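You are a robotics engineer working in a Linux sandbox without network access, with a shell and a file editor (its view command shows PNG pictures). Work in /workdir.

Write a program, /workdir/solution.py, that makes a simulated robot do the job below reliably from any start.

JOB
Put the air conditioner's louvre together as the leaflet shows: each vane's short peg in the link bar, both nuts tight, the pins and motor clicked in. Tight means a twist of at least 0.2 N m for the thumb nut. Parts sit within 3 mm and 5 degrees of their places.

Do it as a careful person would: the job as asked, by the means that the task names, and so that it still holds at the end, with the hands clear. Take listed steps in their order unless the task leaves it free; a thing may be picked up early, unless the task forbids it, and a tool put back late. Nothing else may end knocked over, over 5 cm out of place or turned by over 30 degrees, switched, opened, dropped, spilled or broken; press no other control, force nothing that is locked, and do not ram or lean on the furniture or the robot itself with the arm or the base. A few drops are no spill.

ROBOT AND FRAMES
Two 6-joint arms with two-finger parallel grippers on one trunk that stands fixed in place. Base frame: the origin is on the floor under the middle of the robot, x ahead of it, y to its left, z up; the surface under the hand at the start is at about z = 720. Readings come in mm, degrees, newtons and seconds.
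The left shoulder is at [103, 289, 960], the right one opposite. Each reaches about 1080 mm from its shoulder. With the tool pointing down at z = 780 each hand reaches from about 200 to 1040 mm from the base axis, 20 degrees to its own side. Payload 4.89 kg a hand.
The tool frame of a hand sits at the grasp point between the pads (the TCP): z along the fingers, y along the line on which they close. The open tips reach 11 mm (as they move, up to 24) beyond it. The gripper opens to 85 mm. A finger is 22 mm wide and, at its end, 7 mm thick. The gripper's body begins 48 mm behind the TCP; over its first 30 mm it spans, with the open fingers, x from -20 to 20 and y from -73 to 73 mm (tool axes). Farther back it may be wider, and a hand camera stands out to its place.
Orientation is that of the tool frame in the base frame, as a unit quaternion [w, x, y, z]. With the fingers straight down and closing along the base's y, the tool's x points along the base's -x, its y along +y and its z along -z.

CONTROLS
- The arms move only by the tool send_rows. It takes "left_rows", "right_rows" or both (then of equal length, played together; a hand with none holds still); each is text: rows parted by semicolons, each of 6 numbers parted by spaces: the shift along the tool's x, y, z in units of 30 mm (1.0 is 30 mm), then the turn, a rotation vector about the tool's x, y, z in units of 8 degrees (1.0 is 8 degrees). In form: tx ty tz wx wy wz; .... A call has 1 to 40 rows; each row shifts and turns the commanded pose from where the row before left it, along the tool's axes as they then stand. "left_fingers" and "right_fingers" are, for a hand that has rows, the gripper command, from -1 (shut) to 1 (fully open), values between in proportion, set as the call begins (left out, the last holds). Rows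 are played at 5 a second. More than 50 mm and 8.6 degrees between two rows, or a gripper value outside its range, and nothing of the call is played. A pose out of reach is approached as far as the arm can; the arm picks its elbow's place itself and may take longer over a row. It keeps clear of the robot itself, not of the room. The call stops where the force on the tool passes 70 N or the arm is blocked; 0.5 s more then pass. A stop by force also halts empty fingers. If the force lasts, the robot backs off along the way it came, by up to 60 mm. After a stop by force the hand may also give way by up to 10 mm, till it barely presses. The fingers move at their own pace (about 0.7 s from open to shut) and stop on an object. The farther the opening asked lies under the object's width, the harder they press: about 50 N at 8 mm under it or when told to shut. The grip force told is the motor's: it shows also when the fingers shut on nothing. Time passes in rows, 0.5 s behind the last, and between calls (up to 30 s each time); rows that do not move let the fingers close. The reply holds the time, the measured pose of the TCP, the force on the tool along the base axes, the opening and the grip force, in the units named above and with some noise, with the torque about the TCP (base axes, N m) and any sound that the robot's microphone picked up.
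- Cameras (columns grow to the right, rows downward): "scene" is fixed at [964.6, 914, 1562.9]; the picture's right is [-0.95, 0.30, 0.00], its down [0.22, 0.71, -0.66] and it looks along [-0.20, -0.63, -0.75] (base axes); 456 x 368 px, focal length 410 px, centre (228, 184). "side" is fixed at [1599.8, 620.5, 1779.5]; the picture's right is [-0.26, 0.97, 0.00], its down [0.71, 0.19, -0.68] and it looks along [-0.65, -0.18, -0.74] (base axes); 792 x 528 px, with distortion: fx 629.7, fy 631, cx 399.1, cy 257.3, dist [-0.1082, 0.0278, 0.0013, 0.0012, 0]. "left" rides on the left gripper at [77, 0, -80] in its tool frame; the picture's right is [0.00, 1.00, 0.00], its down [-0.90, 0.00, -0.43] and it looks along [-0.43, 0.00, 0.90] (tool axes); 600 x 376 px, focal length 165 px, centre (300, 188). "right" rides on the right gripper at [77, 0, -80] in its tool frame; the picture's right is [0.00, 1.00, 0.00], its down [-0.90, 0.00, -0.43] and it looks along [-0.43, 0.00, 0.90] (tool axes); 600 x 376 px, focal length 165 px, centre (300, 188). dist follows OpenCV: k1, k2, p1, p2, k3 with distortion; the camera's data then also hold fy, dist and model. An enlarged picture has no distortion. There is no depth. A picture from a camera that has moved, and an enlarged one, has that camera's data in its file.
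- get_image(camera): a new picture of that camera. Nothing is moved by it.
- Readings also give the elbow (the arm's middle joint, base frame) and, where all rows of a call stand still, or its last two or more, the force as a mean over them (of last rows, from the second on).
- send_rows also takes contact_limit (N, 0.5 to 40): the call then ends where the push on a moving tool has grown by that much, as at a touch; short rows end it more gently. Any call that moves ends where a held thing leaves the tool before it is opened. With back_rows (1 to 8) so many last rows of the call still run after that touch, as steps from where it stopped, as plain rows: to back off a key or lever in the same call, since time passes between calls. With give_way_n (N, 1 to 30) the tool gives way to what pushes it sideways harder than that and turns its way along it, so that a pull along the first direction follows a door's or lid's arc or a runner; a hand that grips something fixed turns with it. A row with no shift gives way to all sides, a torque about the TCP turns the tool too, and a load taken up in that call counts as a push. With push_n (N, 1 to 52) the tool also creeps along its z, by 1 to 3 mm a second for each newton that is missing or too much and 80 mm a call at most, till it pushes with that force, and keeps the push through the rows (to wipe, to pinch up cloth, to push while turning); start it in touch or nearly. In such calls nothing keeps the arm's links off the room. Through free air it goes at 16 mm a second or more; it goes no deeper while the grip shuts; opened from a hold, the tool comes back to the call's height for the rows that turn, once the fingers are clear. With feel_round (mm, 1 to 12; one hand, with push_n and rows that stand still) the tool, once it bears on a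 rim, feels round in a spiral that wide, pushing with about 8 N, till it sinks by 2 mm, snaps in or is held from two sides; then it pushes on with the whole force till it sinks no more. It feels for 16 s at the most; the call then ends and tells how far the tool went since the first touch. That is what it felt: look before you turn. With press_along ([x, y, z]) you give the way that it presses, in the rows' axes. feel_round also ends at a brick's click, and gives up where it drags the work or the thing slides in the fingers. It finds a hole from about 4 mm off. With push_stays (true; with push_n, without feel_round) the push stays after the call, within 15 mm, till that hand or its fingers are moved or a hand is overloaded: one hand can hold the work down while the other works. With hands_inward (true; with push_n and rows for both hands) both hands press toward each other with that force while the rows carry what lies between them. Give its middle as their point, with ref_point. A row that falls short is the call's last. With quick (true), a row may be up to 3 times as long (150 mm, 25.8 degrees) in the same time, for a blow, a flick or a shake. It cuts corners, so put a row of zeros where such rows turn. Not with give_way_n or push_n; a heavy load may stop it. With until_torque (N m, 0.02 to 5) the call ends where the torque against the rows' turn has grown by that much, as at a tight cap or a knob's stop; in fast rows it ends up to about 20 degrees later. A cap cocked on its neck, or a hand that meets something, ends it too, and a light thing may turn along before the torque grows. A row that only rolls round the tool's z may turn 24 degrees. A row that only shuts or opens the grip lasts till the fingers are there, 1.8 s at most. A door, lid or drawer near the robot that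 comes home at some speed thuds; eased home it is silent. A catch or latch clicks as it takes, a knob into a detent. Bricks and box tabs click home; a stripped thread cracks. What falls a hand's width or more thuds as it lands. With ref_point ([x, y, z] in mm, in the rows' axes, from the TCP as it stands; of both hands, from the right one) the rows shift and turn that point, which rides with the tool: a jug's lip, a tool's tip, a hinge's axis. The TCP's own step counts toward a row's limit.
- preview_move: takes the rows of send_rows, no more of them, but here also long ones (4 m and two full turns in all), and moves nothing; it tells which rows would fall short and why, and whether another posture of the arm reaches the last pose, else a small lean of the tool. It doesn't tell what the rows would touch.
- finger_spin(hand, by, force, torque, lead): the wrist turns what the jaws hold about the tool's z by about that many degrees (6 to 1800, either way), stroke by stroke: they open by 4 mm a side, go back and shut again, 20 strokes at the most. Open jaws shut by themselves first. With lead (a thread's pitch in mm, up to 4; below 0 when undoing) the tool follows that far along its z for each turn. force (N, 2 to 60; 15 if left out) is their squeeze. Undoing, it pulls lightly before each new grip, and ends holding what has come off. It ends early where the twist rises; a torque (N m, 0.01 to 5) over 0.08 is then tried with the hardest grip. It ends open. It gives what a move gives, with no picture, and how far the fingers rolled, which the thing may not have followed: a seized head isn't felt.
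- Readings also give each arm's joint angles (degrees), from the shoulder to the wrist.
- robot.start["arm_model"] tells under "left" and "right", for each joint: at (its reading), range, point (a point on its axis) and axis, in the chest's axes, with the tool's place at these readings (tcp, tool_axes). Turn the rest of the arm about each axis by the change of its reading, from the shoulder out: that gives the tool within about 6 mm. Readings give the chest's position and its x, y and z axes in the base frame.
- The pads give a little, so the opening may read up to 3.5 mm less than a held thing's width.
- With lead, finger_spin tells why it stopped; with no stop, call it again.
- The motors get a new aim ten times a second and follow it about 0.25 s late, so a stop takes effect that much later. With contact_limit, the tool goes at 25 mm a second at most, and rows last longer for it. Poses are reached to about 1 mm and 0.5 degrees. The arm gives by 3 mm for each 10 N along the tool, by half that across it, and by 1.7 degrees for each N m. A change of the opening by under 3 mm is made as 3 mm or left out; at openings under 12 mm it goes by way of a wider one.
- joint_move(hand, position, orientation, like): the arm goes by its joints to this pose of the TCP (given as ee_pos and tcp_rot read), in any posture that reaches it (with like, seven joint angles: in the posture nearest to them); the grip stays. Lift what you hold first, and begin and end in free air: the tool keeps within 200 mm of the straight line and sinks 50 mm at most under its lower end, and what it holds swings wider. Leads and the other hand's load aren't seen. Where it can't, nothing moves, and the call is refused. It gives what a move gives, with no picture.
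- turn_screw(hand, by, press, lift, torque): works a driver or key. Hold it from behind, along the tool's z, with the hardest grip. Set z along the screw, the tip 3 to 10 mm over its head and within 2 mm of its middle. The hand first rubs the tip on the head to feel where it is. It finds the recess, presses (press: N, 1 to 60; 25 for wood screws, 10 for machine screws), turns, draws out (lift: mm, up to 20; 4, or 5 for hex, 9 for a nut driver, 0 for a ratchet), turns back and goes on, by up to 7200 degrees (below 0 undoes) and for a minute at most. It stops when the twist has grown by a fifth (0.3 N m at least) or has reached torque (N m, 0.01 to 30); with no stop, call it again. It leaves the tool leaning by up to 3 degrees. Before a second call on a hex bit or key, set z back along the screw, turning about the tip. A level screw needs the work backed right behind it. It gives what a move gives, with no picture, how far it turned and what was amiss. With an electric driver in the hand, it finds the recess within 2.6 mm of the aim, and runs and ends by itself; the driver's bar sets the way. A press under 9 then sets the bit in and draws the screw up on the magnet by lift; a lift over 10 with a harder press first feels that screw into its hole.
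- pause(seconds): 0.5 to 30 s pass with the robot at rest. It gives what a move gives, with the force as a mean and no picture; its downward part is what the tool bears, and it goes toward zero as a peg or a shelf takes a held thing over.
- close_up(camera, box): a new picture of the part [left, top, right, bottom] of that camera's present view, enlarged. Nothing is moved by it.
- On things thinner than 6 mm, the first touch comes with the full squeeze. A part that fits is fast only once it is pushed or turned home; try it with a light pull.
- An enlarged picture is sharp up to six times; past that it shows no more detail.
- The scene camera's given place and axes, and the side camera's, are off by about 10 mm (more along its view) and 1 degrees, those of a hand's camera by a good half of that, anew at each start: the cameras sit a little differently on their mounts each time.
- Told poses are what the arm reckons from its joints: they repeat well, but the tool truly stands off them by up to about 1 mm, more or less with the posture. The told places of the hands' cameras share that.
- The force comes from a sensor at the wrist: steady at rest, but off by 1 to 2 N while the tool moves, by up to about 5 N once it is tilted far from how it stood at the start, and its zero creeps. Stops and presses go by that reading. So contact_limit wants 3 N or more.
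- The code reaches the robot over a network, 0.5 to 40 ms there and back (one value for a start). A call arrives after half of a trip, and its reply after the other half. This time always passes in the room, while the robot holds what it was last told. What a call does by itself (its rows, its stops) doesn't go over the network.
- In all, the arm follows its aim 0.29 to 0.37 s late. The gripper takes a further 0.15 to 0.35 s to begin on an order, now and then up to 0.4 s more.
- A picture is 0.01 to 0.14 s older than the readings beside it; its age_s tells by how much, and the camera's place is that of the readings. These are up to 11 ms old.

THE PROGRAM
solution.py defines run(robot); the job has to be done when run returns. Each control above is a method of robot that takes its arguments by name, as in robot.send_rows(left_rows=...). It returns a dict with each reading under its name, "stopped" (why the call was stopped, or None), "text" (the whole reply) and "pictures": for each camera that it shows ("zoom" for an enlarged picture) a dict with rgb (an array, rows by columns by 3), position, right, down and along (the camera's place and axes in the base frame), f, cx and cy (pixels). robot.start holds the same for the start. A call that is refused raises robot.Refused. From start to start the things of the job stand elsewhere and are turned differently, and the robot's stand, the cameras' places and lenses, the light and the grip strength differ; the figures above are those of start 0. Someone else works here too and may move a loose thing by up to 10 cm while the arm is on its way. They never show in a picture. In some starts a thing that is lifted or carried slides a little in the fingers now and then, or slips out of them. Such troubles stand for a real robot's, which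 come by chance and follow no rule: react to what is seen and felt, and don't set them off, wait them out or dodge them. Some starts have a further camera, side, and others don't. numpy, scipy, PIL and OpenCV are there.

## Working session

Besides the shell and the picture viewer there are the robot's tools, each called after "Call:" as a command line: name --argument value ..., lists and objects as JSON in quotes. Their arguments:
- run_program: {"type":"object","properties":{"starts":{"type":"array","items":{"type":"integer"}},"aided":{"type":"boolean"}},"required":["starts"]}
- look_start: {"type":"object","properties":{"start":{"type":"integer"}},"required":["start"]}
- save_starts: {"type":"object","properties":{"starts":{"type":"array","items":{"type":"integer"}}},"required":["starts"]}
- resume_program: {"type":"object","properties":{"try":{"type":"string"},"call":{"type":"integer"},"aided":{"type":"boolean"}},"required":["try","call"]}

Start 0 reads:
clock: 0.0
left_ee_pos: [519.1, 428.0, 1030.2]
left_tcp_rot: [0.0, 0.002, 1.0, -0.001]
left_ft_force: [0.0, 0.0, 0.0]
left_wrist_torque: [0.0, 0.0, 0.0]
left_grip_width: 85.2
left_gripper_force: 0.0
left_joint angles: [-18.0, -4.9, 0.0, 111.4, 106.4, 89.9, -18.2]
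left_elbow: [27.8, 402.0, 1382.9]
right_ee_pos: [560.6, 11.9, 1032.0]
right_tcp_rot: [0.0, 0.0, 1.0, 0.0]
right_ft_force: [0.0, 0.0, 0.0]
right_wrist_torque: [0.0, 0.0, 0.0]
right_grip_width: 85.2
right_gripper_force: 0.0
right_joint angles: [29.1, 22.6, 0.0, 78.9, 101.6, 90.0, 29.1]
right_elbow: [199.0, -334.1, 1352.1]
chest position: [0.1, -0.1, 960.1]
chest axes: [[1.0, 0.0, 0.0], [0.0, 1.0, 0.0], [0.0, 0.0, 1.0]]
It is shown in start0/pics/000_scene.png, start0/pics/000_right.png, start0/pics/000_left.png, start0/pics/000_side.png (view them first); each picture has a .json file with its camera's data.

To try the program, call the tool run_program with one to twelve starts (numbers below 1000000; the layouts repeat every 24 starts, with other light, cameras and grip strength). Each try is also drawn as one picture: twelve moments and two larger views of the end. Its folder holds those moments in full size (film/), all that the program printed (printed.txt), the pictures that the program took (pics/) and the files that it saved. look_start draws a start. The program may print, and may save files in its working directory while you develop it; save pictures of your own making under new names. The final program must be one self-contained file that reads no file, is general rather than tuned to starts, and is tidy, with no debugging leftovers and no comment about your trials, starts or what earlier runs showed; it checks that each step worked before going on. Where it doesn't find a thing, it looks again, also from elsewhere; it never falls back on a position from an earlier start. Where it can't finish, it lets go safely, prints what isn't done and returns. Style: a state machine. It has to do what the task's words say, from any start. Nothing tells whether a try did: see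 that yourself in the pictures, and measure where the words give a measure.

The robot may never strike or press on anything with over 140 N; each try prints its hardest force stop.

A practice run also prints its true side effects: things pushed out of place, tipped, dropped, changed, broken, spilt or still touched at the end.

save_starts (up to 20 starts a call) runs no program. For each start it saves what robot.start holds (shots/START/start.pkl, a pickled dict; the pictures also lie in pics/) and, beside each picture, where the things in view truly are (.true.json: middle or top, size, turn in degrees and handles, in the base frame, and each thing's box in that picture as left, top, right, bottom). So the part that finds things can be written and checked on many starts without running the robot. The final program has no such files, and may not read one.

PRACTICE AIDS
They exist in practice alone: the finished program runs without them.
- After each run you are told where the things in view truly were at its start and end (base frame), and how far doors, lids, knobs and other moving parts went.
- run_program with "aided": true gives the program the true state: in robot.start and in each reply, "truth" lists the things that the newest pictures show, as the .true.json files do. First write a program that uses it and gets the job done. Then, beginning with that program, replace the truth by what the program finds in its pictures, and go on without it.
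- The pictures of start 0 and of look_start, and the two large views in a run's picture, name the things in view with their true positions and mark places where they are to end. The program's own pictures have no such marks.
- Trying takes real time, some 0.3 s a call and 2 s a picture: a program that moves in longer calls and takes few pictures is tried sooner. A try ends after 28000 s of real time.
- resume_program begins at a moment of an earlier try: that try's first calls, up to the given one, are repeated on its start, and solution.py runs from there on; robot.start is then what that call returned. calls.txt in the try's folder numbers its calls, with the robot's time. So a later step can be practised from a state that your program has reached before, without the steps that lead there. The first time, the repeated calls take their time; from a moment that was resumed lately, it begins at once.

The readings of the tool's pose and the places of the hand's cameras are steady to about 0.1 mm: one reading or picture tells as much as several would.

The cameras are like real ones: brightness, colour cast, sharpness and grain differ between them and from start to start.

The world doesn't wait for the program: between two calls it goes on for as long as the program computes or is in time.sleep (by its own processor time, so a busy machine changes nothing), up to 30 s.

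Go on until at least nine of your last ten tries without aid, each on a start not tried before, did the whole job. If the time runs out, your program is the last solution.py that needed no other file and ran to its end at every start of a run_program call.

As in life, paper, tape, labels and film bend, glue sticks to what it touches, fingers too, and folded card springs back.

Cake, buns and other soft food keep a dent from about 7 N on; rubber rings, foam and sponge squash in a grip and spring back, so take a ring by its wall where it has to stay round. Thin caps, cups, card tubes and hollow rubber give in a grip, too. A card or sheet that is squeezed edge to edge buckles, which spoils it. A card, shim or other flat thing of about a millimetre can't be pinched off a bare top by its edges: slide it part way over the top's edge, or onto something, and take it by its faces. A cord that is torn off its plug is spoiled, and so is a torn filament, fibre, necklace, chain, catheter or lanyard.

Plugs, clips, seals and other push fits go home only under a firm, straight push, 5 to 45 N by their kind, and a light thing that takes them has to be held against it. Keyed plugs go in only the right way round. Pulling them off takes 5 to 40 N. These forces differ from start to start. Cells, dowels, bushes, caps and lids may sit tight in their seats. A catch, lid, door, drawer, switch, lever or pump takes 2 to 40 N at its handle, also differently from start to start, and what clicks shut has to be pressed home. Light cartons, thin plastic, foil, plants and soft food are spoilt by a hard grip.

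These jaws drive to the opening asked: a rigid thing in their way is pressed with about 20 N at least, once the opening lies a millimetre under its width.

```bash
cd /workdir; ls -laR . | head -50; cat start0/pics/*.json; nproc; free -g; python3 -V
```

```text
.:
total 16
drwxr-xr-x  4 agent agent 4096 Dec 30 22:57 .
drwxr-xr-x 22 root  root  4096 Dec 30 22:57 ..
drwxr-xr-x  2 agent agent 4096 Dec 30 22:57 pics
drwxr-xr-x  3 agent agent 4096 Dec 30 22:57 start0

./pics:
total 8
drwxr-xr-x 2 agent agent 4096 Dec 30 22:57 .
drwxr-xr-x 4 agent agent 4096 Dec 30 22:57 ..

./start0:
total 12
drwxr-xr-x 3 agent agent 4096 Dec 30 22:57 .
drwxr-xr-x 4 agent agent 4096 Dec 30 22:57 ..
drwxr-xr-x 2 agent agent 4096 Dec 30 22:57 pics

./start0/pics:
total 1572
drwxr-xr-x 2 agent agent   4096 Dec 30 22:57 .
drwxr-xr-x 3 agent agent   4096 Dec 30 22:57 ..
-rw-r--r-- 1 agent agent    195 Jan  1  1970 000_left.json
-rw-r--r-- 1 agent agent 341458 Jan  1  1970 000_left.png
-rw-r--r-- 1 agent agent    192 Jan  1  1970 000_right.json
-rw-r--r-- 1 agent agent 355710 Jan  1  1970 000_right.png
-rw-r--r-- 1 agent agent    191 Jan  1  1970 000_scene.json
-rw-r--r-- 1 agent agent 273713 Jan  1  1970 000_scene.png
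-rw-r--r-- 1 agent agent    274 Jan  1  1970 000_side.json
-rw-r--r-- 1 agent agent 609613 Jan  1  1970 000_side.png
{"position": [442.0, 428.5, 1109.6], "right": [0.0032, 1.0, -0.0001], "down": [0.9032, -0.0029, 0.4291], "along": [0.4291, -0.0014, -0.9032], "f": 165.2, "cx": 300.0, "cy": 188.0, "age_s": 0.032}{"position": [484.0, 11.5, 1111.1], "right": [0.0007, 1.0, 0.0017], "down": [0.9027, -0.0015, 0.4302], "along": [0.4302, 0.0013, -0.9027], "f": 165.2, "cx": 300.0, "cy": 188.0, "age_s": 0.026}{"position": [964.6, 914.0, 1562.9], "right": [-0.954, 0.3, 0.0], "down": [0.2244, 0.7137, -0.6635], "along": [-0.199, -0.6329, -0.7482], "f": 409.8, "cx": 228.0, "cy": 184.0, "age_s": 0.089}{"position": [1599.8, 620.5, 1779.5], "right": [-0.2617, 0.9652, 0.0], "down": [0.7118, 0.193, -0.6753], "along": [-0.6518, -0.1767, -0.7375], "f": 629.7, "cx": 399.1, "cy": 257.3, "fy": 631.0, "dist": [-0.1082, 0.0278, 0.0013, 0.0012, 0], "model": "radial", "age_s": 0.066}2
               total        used        free      shared  buff/cache   available
Mem:               3           0           3           0           0           3
Swap:              0           0           0
Python 3.13.15
```

View /workdir/start0/pics/000_scene.png

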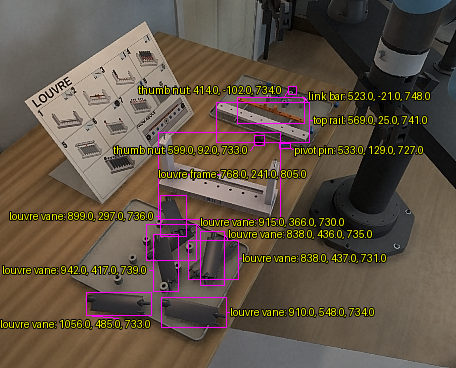

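View /workdir/start0/pics/000_right.png

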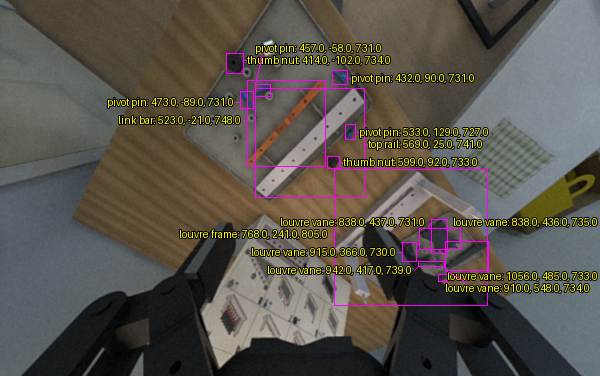

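View /workdir/start0/pics/000_left.png

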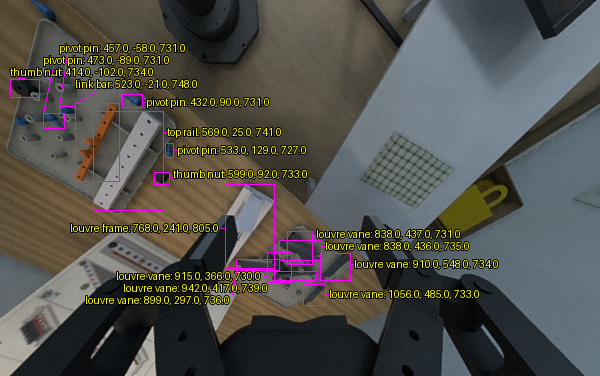

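View /workdir/start0/pics/000_side.png

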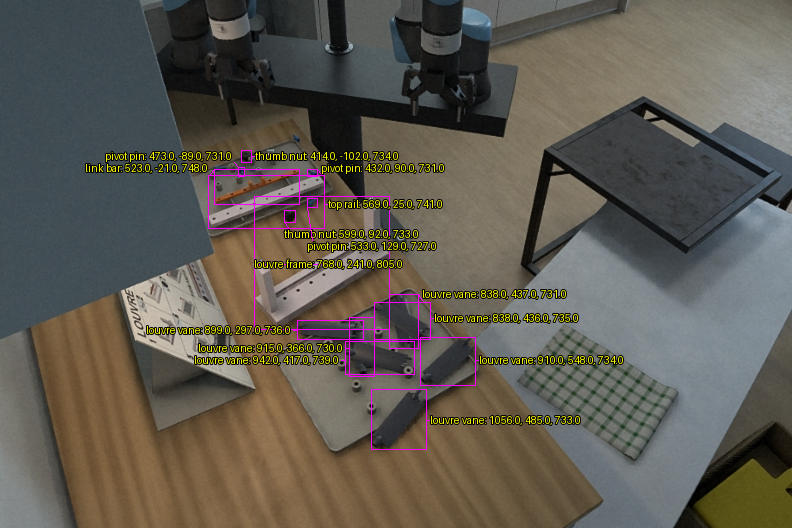

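Call:
save_starts --starts '[0,1,2,3,4,5,6,7,8,9,10,11,12,13,14,15,16,17,18,19]'

```text
shots/0: start.pkl, pics/000_scene.true.json, pics/000_right.true.json, pics/000_left.true.json, pics/000_side.true.json
shots/1: start.pkl, pics/000_scene.true.json, pics/000_right.true.json, pics/000_left.true.json, pics/000_side.true.json
shots/2: start.pkl, pics/000_scene.true.json, pics/000_right.true.json, pics/000_left.true.json, pics/000_side.true.json
shots/3: start.pkl, pics/000_scene.true.json, pics/000_right.true.json, pics/000_left.true.json, pics/000_side.true.json
shots/4: start.pkl, pics/000_scene.true.json, pics/000_right.true.json, pics/000_left.true.json, pics/000_side.true.json
shots/5: start.pkl, pics/000_scene.true.json, pics/000_right.true.json, pics/000_left.true.json, pics/000_side.true.json
shots/6: start.pkl, pics/000_scene.true.json, pics/000_right.true.json, pics/000_left.true.json, pics/000_side.true.json
shots/7: start.pkl, pics/000_scene.true.json, pics/000_right.true.json, pics/000_left.true.json, pics/000_side.true.json
shots/8: start.pkl, pics/000_scene.true.json, pics/000_right.true.json, pics/000_left.true.json, pics/000_side.true.json
shots/9: start.pkl, pics/000_scene.true.json, pics/000_right.true.json, pics/000_left.true.json, pics/000_side.true.json
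shots/10: start.pkl, pics/000_scene.true.json, pics/000_right.true.json, pics/000_left.true.json, pics/000_side.true.json
shots/11: start.pkl, pics/000_scene.true.json, pics/000_right.true.json, pics/000_left.true.json, pics/000_side.true.json
shots/12: start.pkl, pics/000_scene.true.json, pics/000_right.true.json, pics/000_left.true.json, pics/000_side.true.json
shots/13: start.pkl, pics/000_scene.true.json, pics/000_right.true.json, pics/000_left.true.json, pics/000_side.true.json
shots/14: start.pkl, pics/000_scene.true.json, pics/000_right.true.json, pics/000_left.true.json, pics/000_side.true.json
shots/15: start.pkl, pics/000_scene.true.json, pics/000_right.true.json, pics/000_left.true.json, pics/000_side.true.json
shots/16: start.pkl, pics/000_scene.true.json, pics/000_right.true.json, pics/000_left.true.json, pics/000_side.true.json
shots/17: start.pkl, pics/000_scene.true.json, pics/000_right.true.json, pics/000_left.true.json, pics/000_side.true.json
shots/18: start.pkl, pics/000_scene.true.json, pics/000_right.true.json, pics/000_left.true.json, pics/000_side.true.json
shots/19: start.pkl, pics/000_scene.true.json, pics/000_right.true.json, pics/000_left.true.json, pics/000_side.true.json
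```

Call:
save_starts --starts '[20,21,22,23]'

```text
shots/20: start.pkl, pics/000_scene.true.json, pics/000_right.true.json, pics/000_left.true.json, pics/000_side.true.json
shots/21: start.pkl, pics/000_scene.true.json, pics/000_right.true.json, pics/000_left.true.json, pics/000_side.true.json
shots/22: start.pkl, pics/000_scene.true.json, pics/000_right.true.json, pics/000_left.true.json, pics/000_side.true.json
shots/23: start.pkl, pics/000_scene.true.json, pics/000_right.true.json, pics/000_left.true.json, pics/000_side.true.json
```

```bash
cd /workdir; ls shots/0 shots/0/pics; cat shots/0/pics/000_side.true.json; echo; python3 -c "
import pickle
s=pickle.load(open('shots/0/start.pkl','rb'))
for k,v in s.items():
    if k=='pictures':
        for c,p in v.items(): print(c,{kk:(vv.shape if hasattr(vv,'shape') and vv.ndim>1 else vv) for kk,vv in p.items()})
    else: print(k,v)
"; pip list 2>/dev/null
```

```text
shots/0:
pics
start.pkl

shots/0/pics:
000_left.json
000_left.png
000_left.true.json
000_right.json
000_right.png
000_right.true.json
000_scene.json
000_scene.png
000_scene.true.json
000_side.json
000_side.png
000_side.true.json
{"time_s": 0.0, "things": [{"name": "louvre frame", "centre": [768.0, 241.0, 805.0], "size": [300.0, 84.0, 170.0], "yaw": 145.0, "tilt": 0, "foot_top_z": [720.0, 890.0], "box": [254, 196, 389, 329]}, {"name": "link bar", "centre": [523.0, -21.0, 748.0], "size": [226.0, 12.0, 24.0], "yaw": -45.0, "tilt": 0, "foot_top_z": [736.0, 760.0], "box": [214, 169, 299, 204]}, {"name": "louvre vane", "centre": [838.0, 436.0, 735.0], "size": [15.0, 39.0, 138.0], "yaw": -64.0, "tilt": 93, "foot_top_z": [723.0, 747.0], "box": [374, 302, 430, 339]}, {"name": "louvre vane", "centre": [942.0, 417.0, 739.0], "size": [15.0, 39.0, 138.0], "yaw": 13.0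, "tilt": 84, "foot_top_z": [716.0, 762.0], "box": [345, 341, 414, 374]}, {"name": "louvre vane", "centre": [1056.0, 485.0, 733.0], "size": [15.0, 39.0, 138.0], "yaw": -134.0, "tilt": 96, "foot_top_z": [714.0, 752.0], "box": [371, 389, 426, 449]}, {"name": "louvre vane", "centre": [915.0, 366.0, 730.0], "size": [15.0, 39.0, 138.0], "yaw": -64.0, "tilt": 90, "foot_top_z": [719.0, 742.0], "box": [349, 317, 374, 376]}, {"name": "louvre vane", "centre": [838.0, 437.0, 731.0], "size": [15.0, 39.0, 138.0], "yaw": 116.0, "tilt": 90, "foot_top_z": [722.0, 740.0], "box": [389, 294, 418, 348]}, {"name": "louvre vane", "centre": [899.0, 297.0, 736.0], "size": [15.0, 39.0, 138.0], "yaw": 58.0, "tilt": 97, "foot_top_z": [719.0, 753.0], "box": [297, 320, 363, 339]}, {"name": "louvre vane", "centre": [910.0, 548.0, 734.0], "size": [15.0, 39.0, 138.0], "yaw": -138.0, "tilt": 93, "foot_top_z": [720.0, 748.0], "box": [420, 337, 475, 385]}, {"name": "top rail", "centre": [569.0, 25.0, 741.0], "size": [296.0, 34.0, 10.0], "yaw": -45.0, "tilt": 0, "foot_top_z": [736.0, 746.0], "box": [208, 175, 324, 228]}, {"name": "thumb nut", "centre": [414.0, -102.0, 734.0], "size": [27.0, 26.0, 20.0], "yaw": 153.0, "tilt": 0, "foot_top_z": [724.0, 744.0], "box": [241, 150, 251, 162]}, {"name": "thumb nut", "centre": [599.0, 92.0, 733.0], "size": [27.0, 26.0, 20.0], "yaw": 147.0, "tilt": 90, "foot_top_z": [716.0, 750.0], "box": [284, 210, 295, 222]}, {"name": "pivot pin", "centre": [432.0, 90.0, 731.0], "size": [14.0, 14.0, 31.0], "yaw": -28.0, "tilt": 90, "foot_top_z": [723.0, 739.0], "box": [307, 169, 317, 176]}, {"name": "pivot pin", "centre": [473.0, -89.0, 731.0], "size": [14.0, 14.0, 31.0], "yaw": -58.0, "tilt": 90, "foot_top_z": [723.0, 739.0], "box": [238, 167, 244, 176]}, {"name": "pivot pin", "centre":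 [533.0, 129.0, 727.0], "size": [14.0, 14.0, 31.0], "yaw": 68.0, "tilt": 90, "foot_top_z": [717.0, 737.0], "box": [307, 198, 317, 207]}, {"name": "pivot pin", "centre": [457.0, -58.0, 731.0], "size": [14.0, 14.0, 31.0], "yaw": 26.0, "tilt": 90, "foot_top_z": [723.0, 739.0]}]}
stopped None
text clock: 0.0
left_ee_pos: [519.1, 428.0, 1030.2]
left_tcp_rot: [0.0, 0.002, 1.0, -0.001]
left_ft_force: [0.0, 0.0, 0.0]
left_wrist_torque: [0.0, 0.0, 0.0]
left_grip_width: 85.2
left_gripper_force: 0.0
left_joint angles: [-18.0, -4.9, 0.0, 111.4, 106.4, 89.9, -18.2]
left_elbow: [27.8, 402.0, 1382.9]
right_ee_pos: [560.6, 11.9, 1032.0]
right_tcp_rot: [0.0, 0.0, 1.0, 0.0]
right_ft_force: [0.0, 0.0, 0.0]
right_wrist_torque: [0.0, 0.0, 0.0]
right_grip_width: 85.2
right_gripper_force: 0.0
right_joint angles: [29.1, 22.6, 0.0, 78.9, 101.6, 90.0, 29.1]
right_elbow: [199.0, -334.1, 1352.1]
chest position: [0.1, -0.1, 960.1]
chest axes: [[1.0, 0.0, 0.0], [0.0, 1.0, 0.0], [0.0, 0.0, 1.0]]
clock 0.0
left_ee_pos [519.1, 428.0, 1030.2]
left_tcp_rot [0.0, 0.002, 1.0, -0.001]
left_ft_force [0.0, 0.0, 0.0]
left_wrist_torque [0.0, 0.0, 0.0]
left_grip_width 85.2
left_gripper_force 0.0
left_joint angles [-18.0, -4.9, 0.0, 111.4, 106.4, 89.9, -18.2]
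left_elbow [27.8, 402.0, 1382.9]
right_ee_pos [560.6, 11.9, 1032.0]
right_tcp_rot [0.0, 0.0, 1.0, 0.0]
right_ft_force [0.0, 0.0, 0.0]
right_wrist_torque [0.0, 0.0, 0.0]
right_grip_width 85.2
right_gripper_force 0.0
right_joint angles [29.1, 22.6, 0.0, 78.9, 101.6, 90.0, 29.1]
right_elbow [199.0, -334.1, 1352.1]
chest position [0.1, -0.1, 960.1]
chest axes [[1.0, 0.0, 0.0], [0.0, 1.0, 0.0], [0.0, 0.0, 1.0]]
scene {'position': array([ 964.6,  914. , 1562.9]), 'right': array([-0.954,  0.3  ,  0.   ]), 'down': array([ 0.2244,  0.7137, -0.6635]), 'along': array([-0.199 , -0.6329, -0.7482]), 'f': 409.8, 'cx': 228.0, 'cy': 184.0, 'age_s': 0.089, 'rgb': (368, 456, 3)}
right {'position': array([ 484. ,   11.5, 1111.1]), 'right': array([7.0e-04, 1.0e+00, 1.7e-03]), 'down': array([ 0.9027, -0.0015,  0.4302]), 'along': array([ 0.4302,  0.0013, -0.9027]), 'f': 165.2, 'cx': 300.0, 'cy': 188.0, 'age_s': 0.026, 'rgb': (376, 600, 3)}
left {'position': array([ 442. ,  428.5, 1109.6]), 'right': array([ 3.2e-03,  1.0e+00, -1.0e-04]), 'down': array([ 0.9032, -0.0029,  0.4291]), 'along': array([ 0.4291, -0.0014, -0.9032]), 'f': 165.2, 'cx': 300.0, 'cy': 188.0, 'age_s': 0.032, 'rgb': (376, 600, 3)}
side {'position': array([1599.8,  620.5, 1779.5]), 'right': array([-0.2617,  0.9652,  0.    ]), 'down': array([ 0.7118,  0.193 , -0.6753]), 'along': array([-0.6518, -0.1767, -0.7375]), 'f': 629.7, 'cx': 399.1, 'cy': 257.3, 'fy': 631.0, 'dist': array([-0.1082,  0.0278,  0.0013,  0.0012,  0.    ]), 'model': 'radial', 'age_s': 0.066, 'rgb': (528, 792, 3)}
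arm_model {'left': {'at': [-18.01, -4.92, 0.0, 111.39, 106.41, 89.92, -18.17], 'range': [[-170.0, 170.0], [-95.0, 112.0], [0.0, 0.0], [2.0, 164.0], [-66.0, 273.0], [-170.0, 170.0], [-175.0, 175.0]], 'point': [[60.0, 420.0, 0.0], [102.7, 288.8, 0.0], [102.7, 288.8, 0.0], [27.5, 402.1, 423.4], [385.0, 518.3, 312.3], [424.3, 397.5, 312.3], [519.3, 428.3, 212.2]], 'axis': [[0.0, 0.0, -1.0], [-0.3092, 0.951, 0.0], [0.0, 0.0, 0.0], [-0.3092, 0.951, 0.0], [0.3092, -0.951, 0.0], [0.951, 0.3092, -0.001], [0.0005, 0.0017, 1.0]], 'slides': [False, False, False, False, False, False, False], 'tcp': [519.3, 428.0, 70.1], 'tool_axes': [[-1.0, 0.0028, 0.0005], [0.0028, 1.0, -0.0017], [-0.0005, -0.0017, -1.0]]}, 'right': {'at': [29.1, 22.61, 0.0, 78.93, 101.55, 90.01, 29.09], 'range': [[-170.0, 170.0], [-95.0, 112.0], [0.0, 0.0], [2.0, 164.0], [-66.0, 273.0], [-170.0, 170.0], [-175.0, 175.0]], 'point': [[60.0, -420.0, 0.0], [-7.1, -299.4, 0.0], [-7.1, -299.4, 0.0], [199.4, -334.4, 392.3], [535.0, -147.6, 313.9], [473.2, -36.7, 313.9], [560.6, 12.0, 214.0]], 'axis': [[0.0, 0.0, 1.0], [-0.4863, 0.8738, 0.0], [0.0, 0.0, 0.0], [-0.4863, 0.8738, 0.0], [0.4863, -0.8738, 0.0], [-0.8738, -0.4863, -0.0003], [0.0003, -0.0001, -1.0]], 'slides': [False, False, False, False, False, False, False], 'tcp': [560.7, 12.0, 71.9], 'tool_axes': [[-1.0, -0.0001, -0.0003], [-0.0001, 1.0, -0.0001], [0.0003, -0.0001, -1.0]]}}
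```

```bash
cd /workdir; mkdir -p v; cat > montage.py <<'E'
import sys,pickle,numpy as np,cv2
def mont(ims,cols,scale=1):
    h=max(i.shape[0] for i in ims);w=max(i.shape[1] for i in ims)
    rows=(len(ims)+cols-1)//cols
    o=np.zeros((rows*h,cols*w,3),np.uint8)
    for k,i in enumerate(ims):
        o[k//cols*h:k//cols*h+i.shape[0],k%cols*w:k%cols*w+i.shape[1]]=i
    return cv2.resize(o,None,fx=scale,fy=scale,interpolation=cv2.INTER_AREA if scale<1 else cv2.INTER_CUBIC) if scale!=1 else o
if __name__=='__main__':
    for part in range(2):
        ims=[]
        for n in range(part*12,part*12+12):
            s=pickle.load(open(f'shots/{n}/start.pkl','rb'))
            im=s['pictures']['scene']['rgb'][:,:,::-1].copy()
            cv2.putText(im,str(n),(5,20),0,0.7,(0,255,255),2)
            ims.append(im)
        cv2.imwrite(f'v/scene{part}.png',mont(ims,4))
E
python3 montage.py; python3 - <<'E'
import json,glob,pickle
for n in range(24):
    th={}
    for f in glob.glob(f'/workdir/shots/{n}/pics/*.true.json'):
        for t in json.load(open(f))['things']:
            th[(t['name'],tuple(t['centre']))]=t
    s=pickle.load(open(f'/workdir/shots/{n}/start.pkl','rb'))
    print(n,s['left_ee_pos'],s['right_ee_pos'],s['chest position'],list(s['pictures']))
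    from collections import Counter
    print('   ',dict(Counter(k[0] for k in th)))
    for k,t in th.items():
        if t['name'] in('louvre frame','top rail','link bar') or 'motor' in t['name']: print('     ',t['name'],t['centre'],t['size'],t['yaw'],t['tilt'])
E
```

```text
0 [519.1, 428.0, 1030.2] [560.6, 11.9, 1032.0] [0.1, -0.1, 960.1] ['scene', 'right', 'left', 'side']
    {'louvre frame': 1, 'link bar': 1, 'louvre vane': 7, 'top rail': 1, 'thumb nut': 2, 'pivot pin': 4}
      louvre frame [768.0, 241.0, 805.0] [300.0, 84.0, 170.0] 145.0 0
      link bar [523.0, -21.0, 748.0] [226.0, 12.0, 24.0] -45.0 0
      top rail [569.0, 25.0, 741.0] [296.0, 34.0, 10.0] -45.0 0
1 [458.8, 382.5, 1003.3] [560.3, 21.7, 1047.0] [-0.1, -0.1, 960.0] ['scene', 'right', 'left', 'side']
    {'louvre frame': 1, 'link bar': 1, 'louvre vane': 7, 'top rail': 1, 'thumb nut': 2, 'pivot pin': 4}
      louvre frame [763.0, 237.0, 805.0] [300.0, 84.0, 170.0] -43.0 0
      link bar [523.0, -21.0, 748.0] [226.0, 12.0, 24.0] -45.0 0
      top rail [569.0, 25.0, 741.0] [296.0, 34.0, 10.0] -45.0 0
2 [557.1, 511.9, 1031.2] [559.9, -22.0, 1036.4] [-0.2, -0.1, 960.2] ['scene', 'right', 'left', 'side']
    {'louvre frame': 1, 'link bar': 1, 'louvre vane': 7, 'top rail': 1, 'thumb nut': 2, 'pivot pin': 4}
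      louvre frame [695.0, 154.0, 805.0] [300.0, 84.0, 170.0] -66.0 0
      link bar [523.0, -21.0, 748.0] [226.0, 12.0, 24.0] -45.0 0
      top rail [569.0, 25.0, 741.0] [296.0, 34.0, 10.0] -45.0 0
3 [544.1, 349.2, 1044.2] [659.3, -181.0, 1023.1] [-0.2, -0.2, 959.9] ['scene', 'right', 'left', 'side']
    {'louvre frame': 1, 'link bar': 1, 'louvre vane': 7, 'top rail': 1, 'thumb nut': 2, 'pivot pin': 4}
      louvre frame [771.0, 103.0, 805.0] [300.0, 84.0, 170.0] 122.0 0
      link bar [594.0, -92.0, 748.0] [226.0, 12.0, 24.0] -45.0 0
      top rail [640.0, -46.0, 741.0] [296.0, 34.0, 10.0] -45.0 0
4 [491.1, 532.1, 1038.5] [560.5, -4.9, 1076.0] [0.1, 0.0, 959.8] ['scene', 'right', 'left', 'side']
    {'louvre frame': 1, 'link bar': 1, 'louvre vane': 7, 'top rail': 1, 'thumb nut': 2, 'pivot pin': 4}
      louvre frame [750.0, 214.0, 805.0] [300.0, 84.0, 170.0] -9.0 0
      link bar [506.0, -12.0, 748.0] [226.0, 12.0, 24.0] 128.0 0
      top rail [569.0, 25.0, 741.0] [296.0, 34.0, 10.0] -45.0 0
5 [609.9, 328.4, 995.2] [644.9, -229.6, 1015.5] [-0.0, 0.1, 960.1] ['scene', 'right', 'left', 'side']
    {'louvre frame': 1, 'link bar': 1, 'louvre vane': 7, 'top rail': 1, 'thumb nut': 2, 'pivot pin': 4}
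      louvre frame [620.0, 2.0, 805.0] [300.0, 84.0, 170.0] 91.0 0
      link bar [635.0, -295.0, 748.0] [226.0, 12.0, 24.0] 0.0 0
      top rail [635.0, -230.0, 741.0] [296.0, 34.0, 10.0] 0.0 0
6 [549.5, 354.7, 999.3] [667.3, -167.1, 1034.4] [0.1, -0.1, 960.0] ['scene', 'right', 'left', 'side']
    {'louvre frame': 1, 'link bar': 1, 'louvre vane': 7, 'top rail': 1, 'thumb nut': 2, 'pivot pin': 4}
      louvre frame [726.0, 147.0, 805.0] [300.0, 84.0, 170.0] 106.0 0
      link bar [523.0, -21.0, 748.0] [226.0, 12.0, 24.0] -45.0 0
      top rail [569.0, 25.0, 741.0] [296.0, 34.0, 10.0] -45.0 0
7 [537.3, 441.0, 1055.4] [616.8, -95.1, 1019.8] [0.0, -0.2, 960.0] ['scene', 'right', 'left', 'side']
    {'louvre frame': 1, 'link bar': 1, 'louvre vane': 7, 'top rail': 1, 'thumb nut': 2, 'pivot pin': 4}
      louvre frame [783.0, 204.0, 805.0] [300.0, 84.0, 170.0] 109.0 0
      link bar [525.0, -15.0, 748.0] [226.0, 12.0, 24.0] -46.0 0
      top rail [572.0, 30.0, 741.0] [296.0, 34.0, 10.0] -46.0 0
8 [556.4, 324.2, 983.4] [611.8, -193.3, 1081.6] [-0.0, -0.1, 959.9] ['scene', 'right', 'left', 'side']
    {'louvre frame': 1, 'link bar': 1, 'louvre vane': 7, 'top rail': 1, 'thumb nut': 2, 'pivot pin': 4}
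      louvre frame [837.0, 143.0, 805.0] [300.0, 84.0, 170.0] 161.0 0
      link bar [594.0, -92.0, 748.0] [226.0, 12.0, 24.0] -45.0 0
      top rail [640.0, -46.0, 741.0] [296.0, 34.0, 10.0] -45.0 0
9 [519.6, 563.1, 999.7] [559.3, -20.5, 1088.5] [-0.1, 0.1, 960.1] ['scene', 'right', 'left', 'side']
    {'louvre frame': 1, 'link bar': 1, 'louvre vane': 7, 'top rail': 1, 'thumb nut': 2, 'pivot pin': 4}
      louvre frame [738.0, 246.0, 805.0] [300.0, 84.0, 170.0] -76.0 0
      link bar [502.0, 72.0, 748.0] [226.0, 12.0, 24.0] -44.0 0
      top rail [569.0, 95.0, 741.0] [296.0, 34.0, 10.0] -45.0 0
10 [478.4, 529.0, 989.4] [556.1, -68.1, 1064.2] [-0.1, 0.0, 960.2] ['scene', 'right', 'left', 'side']
    {'louvre frame': 1, 'link bar': 1, 'louvre vane': 7, 'top rail': 1, 'thumb nut': 2, 'pivot pin': 4}
      louvre frame [786.0, 202.0, 805.0] [300.0, 84.0, 170.0] 140.0 0
      link bar [523.0, -21.0, 748.0] [226.0, 12.0, 24.0] -45.0 0
      top rail [569.0, 25.0, 741.0] [296.0, 34.0, 10.0] -45.0 0
11 [549.8, 434.0, 984.0] [641.3, -84.6, 1003.5] [-0.0, -0.1, 960.0] ['scene', 'right', 'left', 'side']
    {'louvre frame': 1, 'link bar': 1, 'louvre vane': 7, 'top rail': 1, 'thumb nut': 2, 'pivot pin': 4}
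      louvre frame [717.0, 212.0, 805.0] [300.0, 84.0, 170.0] -80.0 0
      link bar [523.0, -21.0, 748.0] [226.0, 12.0, 24.0] -45.0 0
      top rail [569.0, 25.0, 741.0] [296.0, 34.0, 10.0] -45.0 0
12 [459.4, 398.6, 1041.1] [554.4, -83.0, 1072.3] [0.2, 0.2, 960.0] ['scene', 'right', 'left', 'side']
    {'louvre frame': 1, 'link bar': 1, 'louvre vane': 7, 'top rail': 1, 'thumb nut': 2, 'pivot pin': 4}
      louvre frame [771.0, 234.0, 805.0] [300.0, 84.0, 170.0] 142.0 0
      link bar [536.0, -8.0, 748.0] [226.0, 12.0, 24.0] -47.0 0
      top rail [584.0, 37.0, 741.0] [296.0, 34.0, 10.0] -47.0 0
13 [502.4, 469.8, 1084.3] [558.7, -42.7, 1014.0] [-0.1, -0.0, 960.1] ['scene', 'right', 'left', 'side']
    {'louvre frame': 1, 'link bar': 1, 'louvre vane': 7, 'top rail': 1, 'thumb nut': 2, 'pivot pin': 4}
      louvre frame [716.0, 180.0, 805.0] [300.0, 84.0, 170.0] 136.0 0
      link bar [468.0, -151.0, 740.0] [226.0, 12.0, 24.0] -48.0 5
      top rail [569.0, 25.0, 741.0] [296.0, 34.0, 10.0] -45.0 0
14 [577.2, 548.3, 1001.0] [557.0, -60.0, 1064.3] [0.2, -0.1, 960.0] ['scene', 'right', 'left', 'side']
    {'louvre frame': 1, 'link bar': 1, 'louvre vane': 7, 'top rail': 1, 'thumb nut': 2, 'pivot pin': 4}
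      louvre frame [694.0, 239.0, 805.0] [300.0, 84.0, 170.0] -105.0 0
      link bar [549.0, -52.0, 748.0] [226.0, 12.0, 24.0] -48.0 0
      top rail [569.0, 25.0, 741.0] [296.0, 34.0, 10.0] -45.0 0
15 [536.9, 505.4, 996.5] [558.5, -48.4, 1081.5] [-0.1, 0.1, 960.0] ['scene', 'right', 'left', 'side']
    {'louvre frame': 1, 'link bar': 1, 'louvre vane': 7, 'top rail': 1, 'thumb nut': 2, 'pivot pin': 4}
      louvre frame [745.0, 212.0, 805.0] [300.0, 84.0, 170.0] 142.0 0
      link bar [536.0, 4.0, 748.0] [226.0, 12.0, 24.0] -37.0 0
      top rail [575.0, 56.0, 741.0] [296.0, 34.0, 10.0] -37.0 0
16 [635.9, 445.7, 1085.4] [599.0, -109.0, 1022.2] [0.2, 0.1, 959.8] ['scene', 'right', 'left', 'side']
    {'louvre frame': 1, 'link bar': 1, 'louvre vane': 7, 'top rail': 1, 'thumb nut': 2, 'pivot pin': 4}
      louvre frame [734.0, 179.0, 805.0] [300.0, 84.0, 170.0] 57.0 0
      link bar [523.0, -21.0, 748.0] [226.0, 12.0, 24.0] -45.0 0
      top rail [569.0, 25.0, 741.0] [296.0, 34.0, 10.0] -45.0 0
17 [545.3, 517.2, 1051.9] [561.3, -6.8, 1016.9] [-0.0, -0.0, 959.9] ['scene', 'right', 'left', 'side']
    {'louvre frame': 1, 'link bar': 1, 'louvre vane': 7, 'top rail': 1, 'thumb nut': 2, 'pivot pin': 4}
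      louvre frame [722.0, 177.0, 805.0] [300.0, 84.0, 170.0] -51.0 0
      link bar [504.0, -21.0, 748.0] [226.0, 12.0, 24.0] -46.0 0
      top rail [569.0, 25.0, 741.0] [296.0, 34.0, 10.0] -45.0 0
18 [663.0, 346.3, 986.4] [698.8, -236.8, 1018.9] [-0.1, 0.1, 959.9] ['scene', 'right', 'left', 'side']
    {'louvre frame': 1, 'link bar': 1, 'louvre vane': 7, 'top rail': 1, 'thumb nut': 2, 'pivot pin': 4}
      louvre frame [800.0, 106.0, 805.0] [300.0, 84.0, 170.0] 118.0 0
      link bar [587.0, -85.0, 748.0] [226.0, 12.0, 24.0] -45.0 0
      top rail [633.0, -39.0, 741.0] [296.0, 34.0, 10.0] -45.0 0
19 [524.4, 577.2, 1034.2] [559.1, -38.1, 1069.1] [0.1, 0.1, 959.9] ['scene', 'right', 'left', 'side']
    {'louvre frame': 1, 'link bar': 1, 'louvre vane': 7, 'top rail': 1, 'thumb nut': 2, 'pivot pin': 4}
      louvre frame [677.0, 229.0, 805.0] [300.0, 84.0, 170.0] -49.0 0
      link bar [536.0, 38.0, 748.0] [226.0, 12.0, 24.0] 136.0 0
      top rail [569.0, 77.0, 741.0] [296.0, 34.0, 10.0] -45.0 0
20 [617.3, 521.3, 1056.0] [629.9, -49.6, 997.2] [-0.1, 0.1, 959.9] ['scene', 'right', 'left', 'side']
    {'louvre frame': 1, 'link bar': 1, 'louvre vane': 7, 'top rail': 1, 'thumb nut': 2, 'pivot pin': 4}
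      louvre frame [723.0, 179.0, 805.0] [300.0, 84.0, 170.0] -166.0 0
      link bar [523.0, -21.0, 748.0] [226.0, 12.0, 24.0] -45.0 0
      top rail [569.0, 25.0, 741.0] [296.0, 34.0, 10.0] -45.0 0
21 [487.4, 459.1, 1071.4] [587.2, -81.4, 996.7] [0.0, 0.1, 960.0] ['scene', 'right', 'left', 'side']
    {'louvre frame': 1, 'link bar': 1, 'louvre vane': 7, 'top rail': 1, 'thumb nut': 2, 'pivot pin': 4}
      louvre frame [735.0, 197.0, 805.0] [300.0, 84.0, 170.0] 106.0 0
      link bar [523.0, -21.0, 748.0] [226.0, 12.0, 24.0] -45.0 0
      top rail [569.0, 25.0, 741.0] [296.0, 34.0, 10.0] -45.0 0
22 [522.3, 316.3, 1074.6] [556.7, -63.4, 1054.0] [-0.0, -0.1, 960.1] ['scene', 'right', 'left', 'side']
    {'louvre frame': 1, 'link bar': 1, 'louvre vane': 7, 'top rail': 1, 'thumb nut': 2, 'pivot pin': 4}
      louvre frame [725.0, 166.0, 805.0] [300.0, 84.0, 170.0] -73.0 0
      link bar [523.0, -21.0, 748.0] [226.0, 12.0, 24.0] -45.0 0
      top rail [569.0, 25.0, 741.0] [296.0, 34.0, 10.0] -45.0 0
23 [670.1, 437.7, 1022.4] [608.0, -108.3, 1072.5] [0.2, -0.0, 959.8] ['scene', 'right', 'left', 'side']
    {'louvre frame': 1, 'link bar': 1, 'louvre vane': 7, 'top rail': 1, 'thumb nut': 2, 'pivot pin': 4}
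      louvre frame [687.0, 199.0, 805.0] [300.0, 84.0, 170.0] 142.0 0
      link bar [534.0, -17.0, 748.0] [226.0, 12.0, 24.0] -47.0 0
      top rail [582.0, 27.0, 741.0] [296.0, 34.0, 10.0] -47.0 0
```

View /workdir/v/scene0.png

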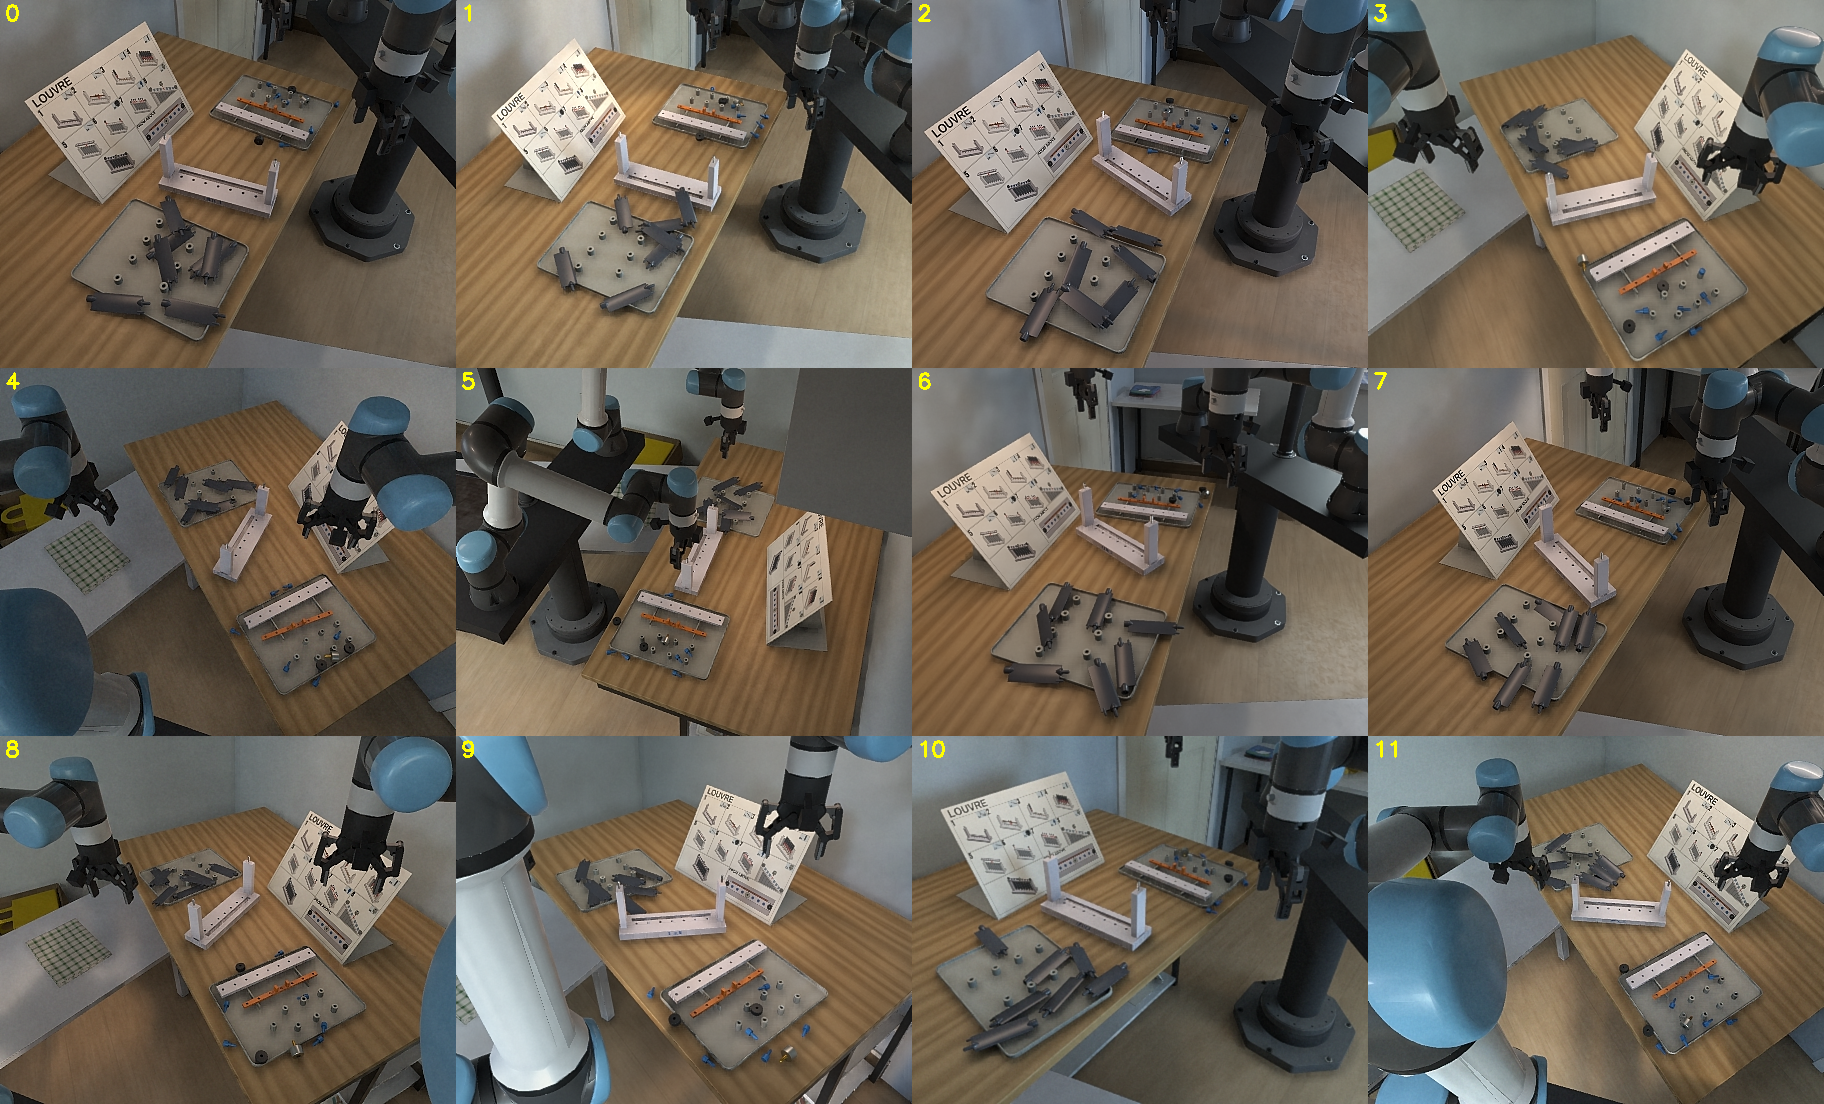

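View /workdir/v/scene1.png

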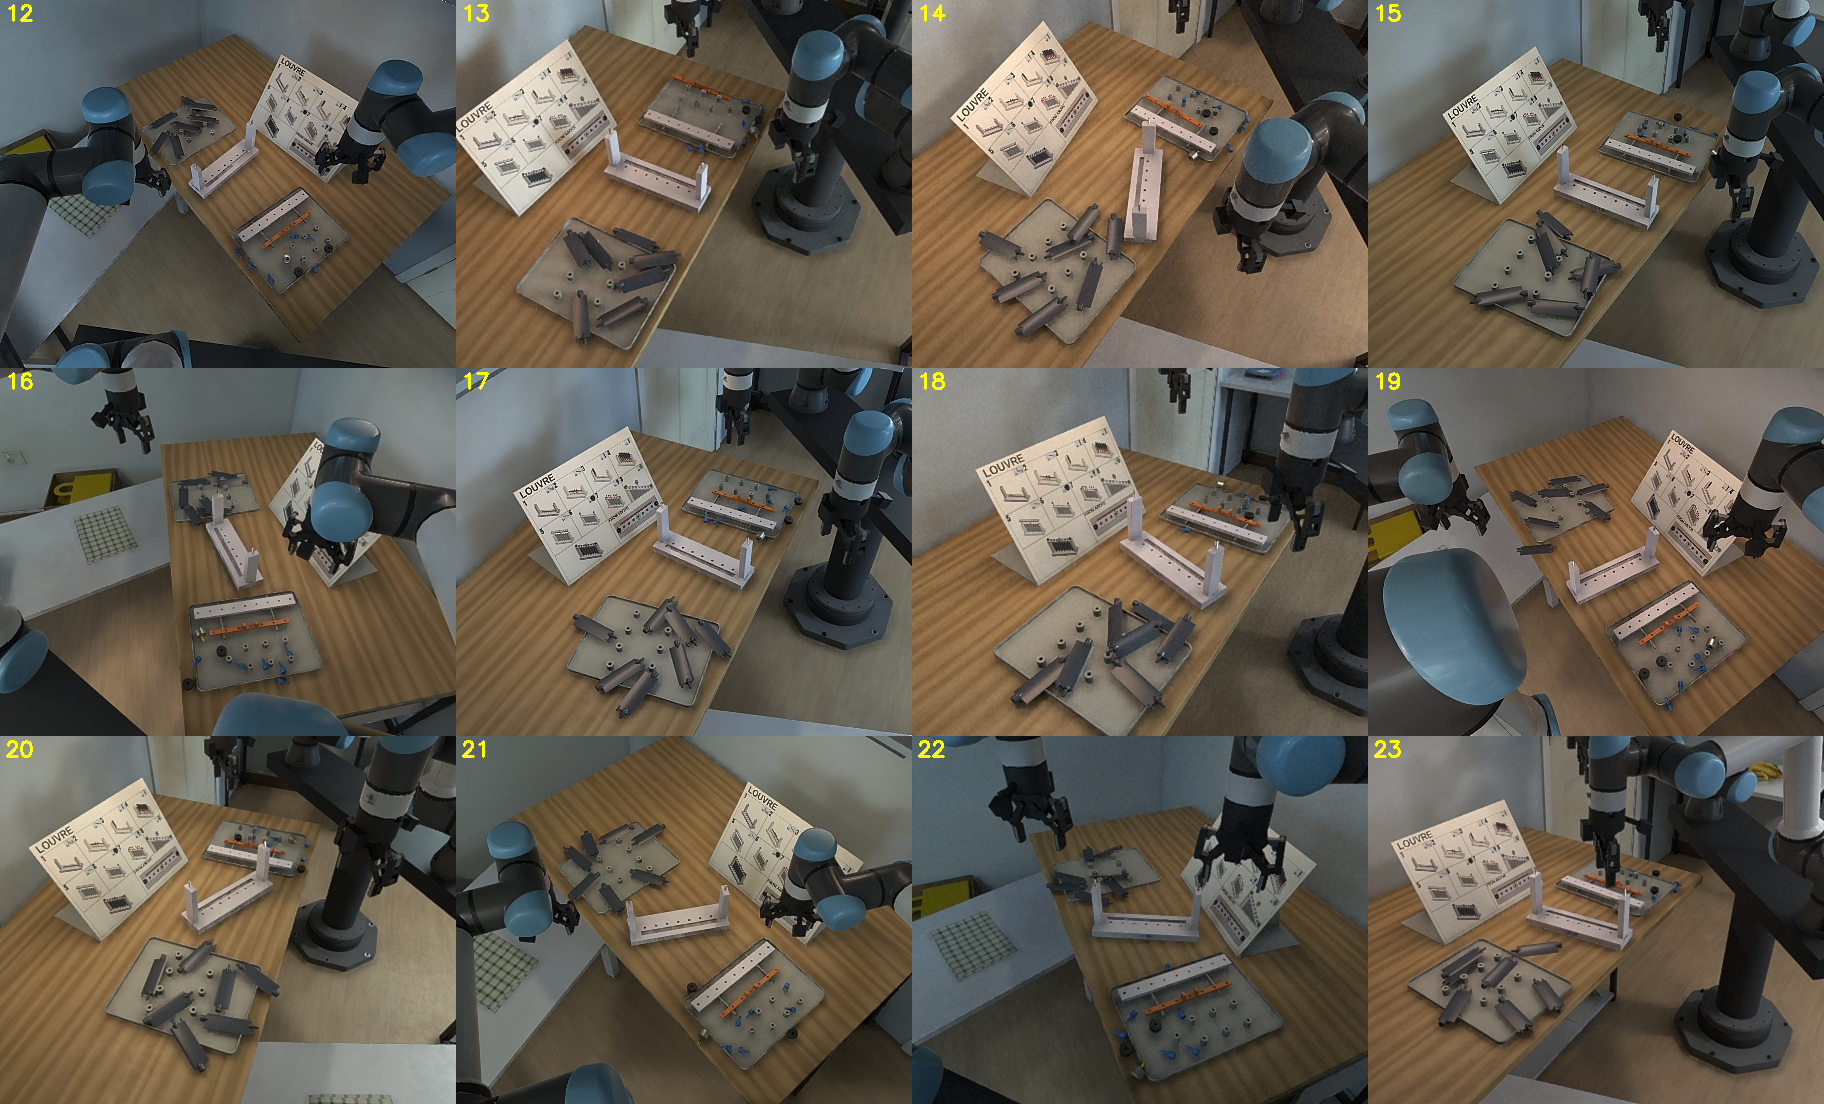

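```bash
cd /workdir; cat > solution.py <<'E'
import numpy as np, pickle
def run(robot):
    r=robot.close_up(camera='scene',box=[20,15,200,210])
    print(r['text'])
    print({k:(v if k!='rgb' else v.shape) for k,v in r['pictures']['zoom'].items()})
    for b in ([20,60,96,140],[80,20,156,100],[120,60,196,140],[60,120,136,200],[150,130,290,230],[205,65,345,155],[60,190,260,345]):
        r=robot.close_up(camera='scene',box=b)
        print({k:(v if k!='rgb' else v.shape) for k,v in r['pictures']['zoom'].items()})
    for b in ([200,220,350,345],[200,40,300,140],[240,70,380,200],[330,160,460,300]):
        r=robot.close_up(camera='right',box=b)
        print({k:(v if k!='rgb' else v.shape) for k,v in r['pictures']['zoom'].items()})
    print(dir(robot))
    print(robot.start.get('truth'))
E
```

```text
(no output)
```

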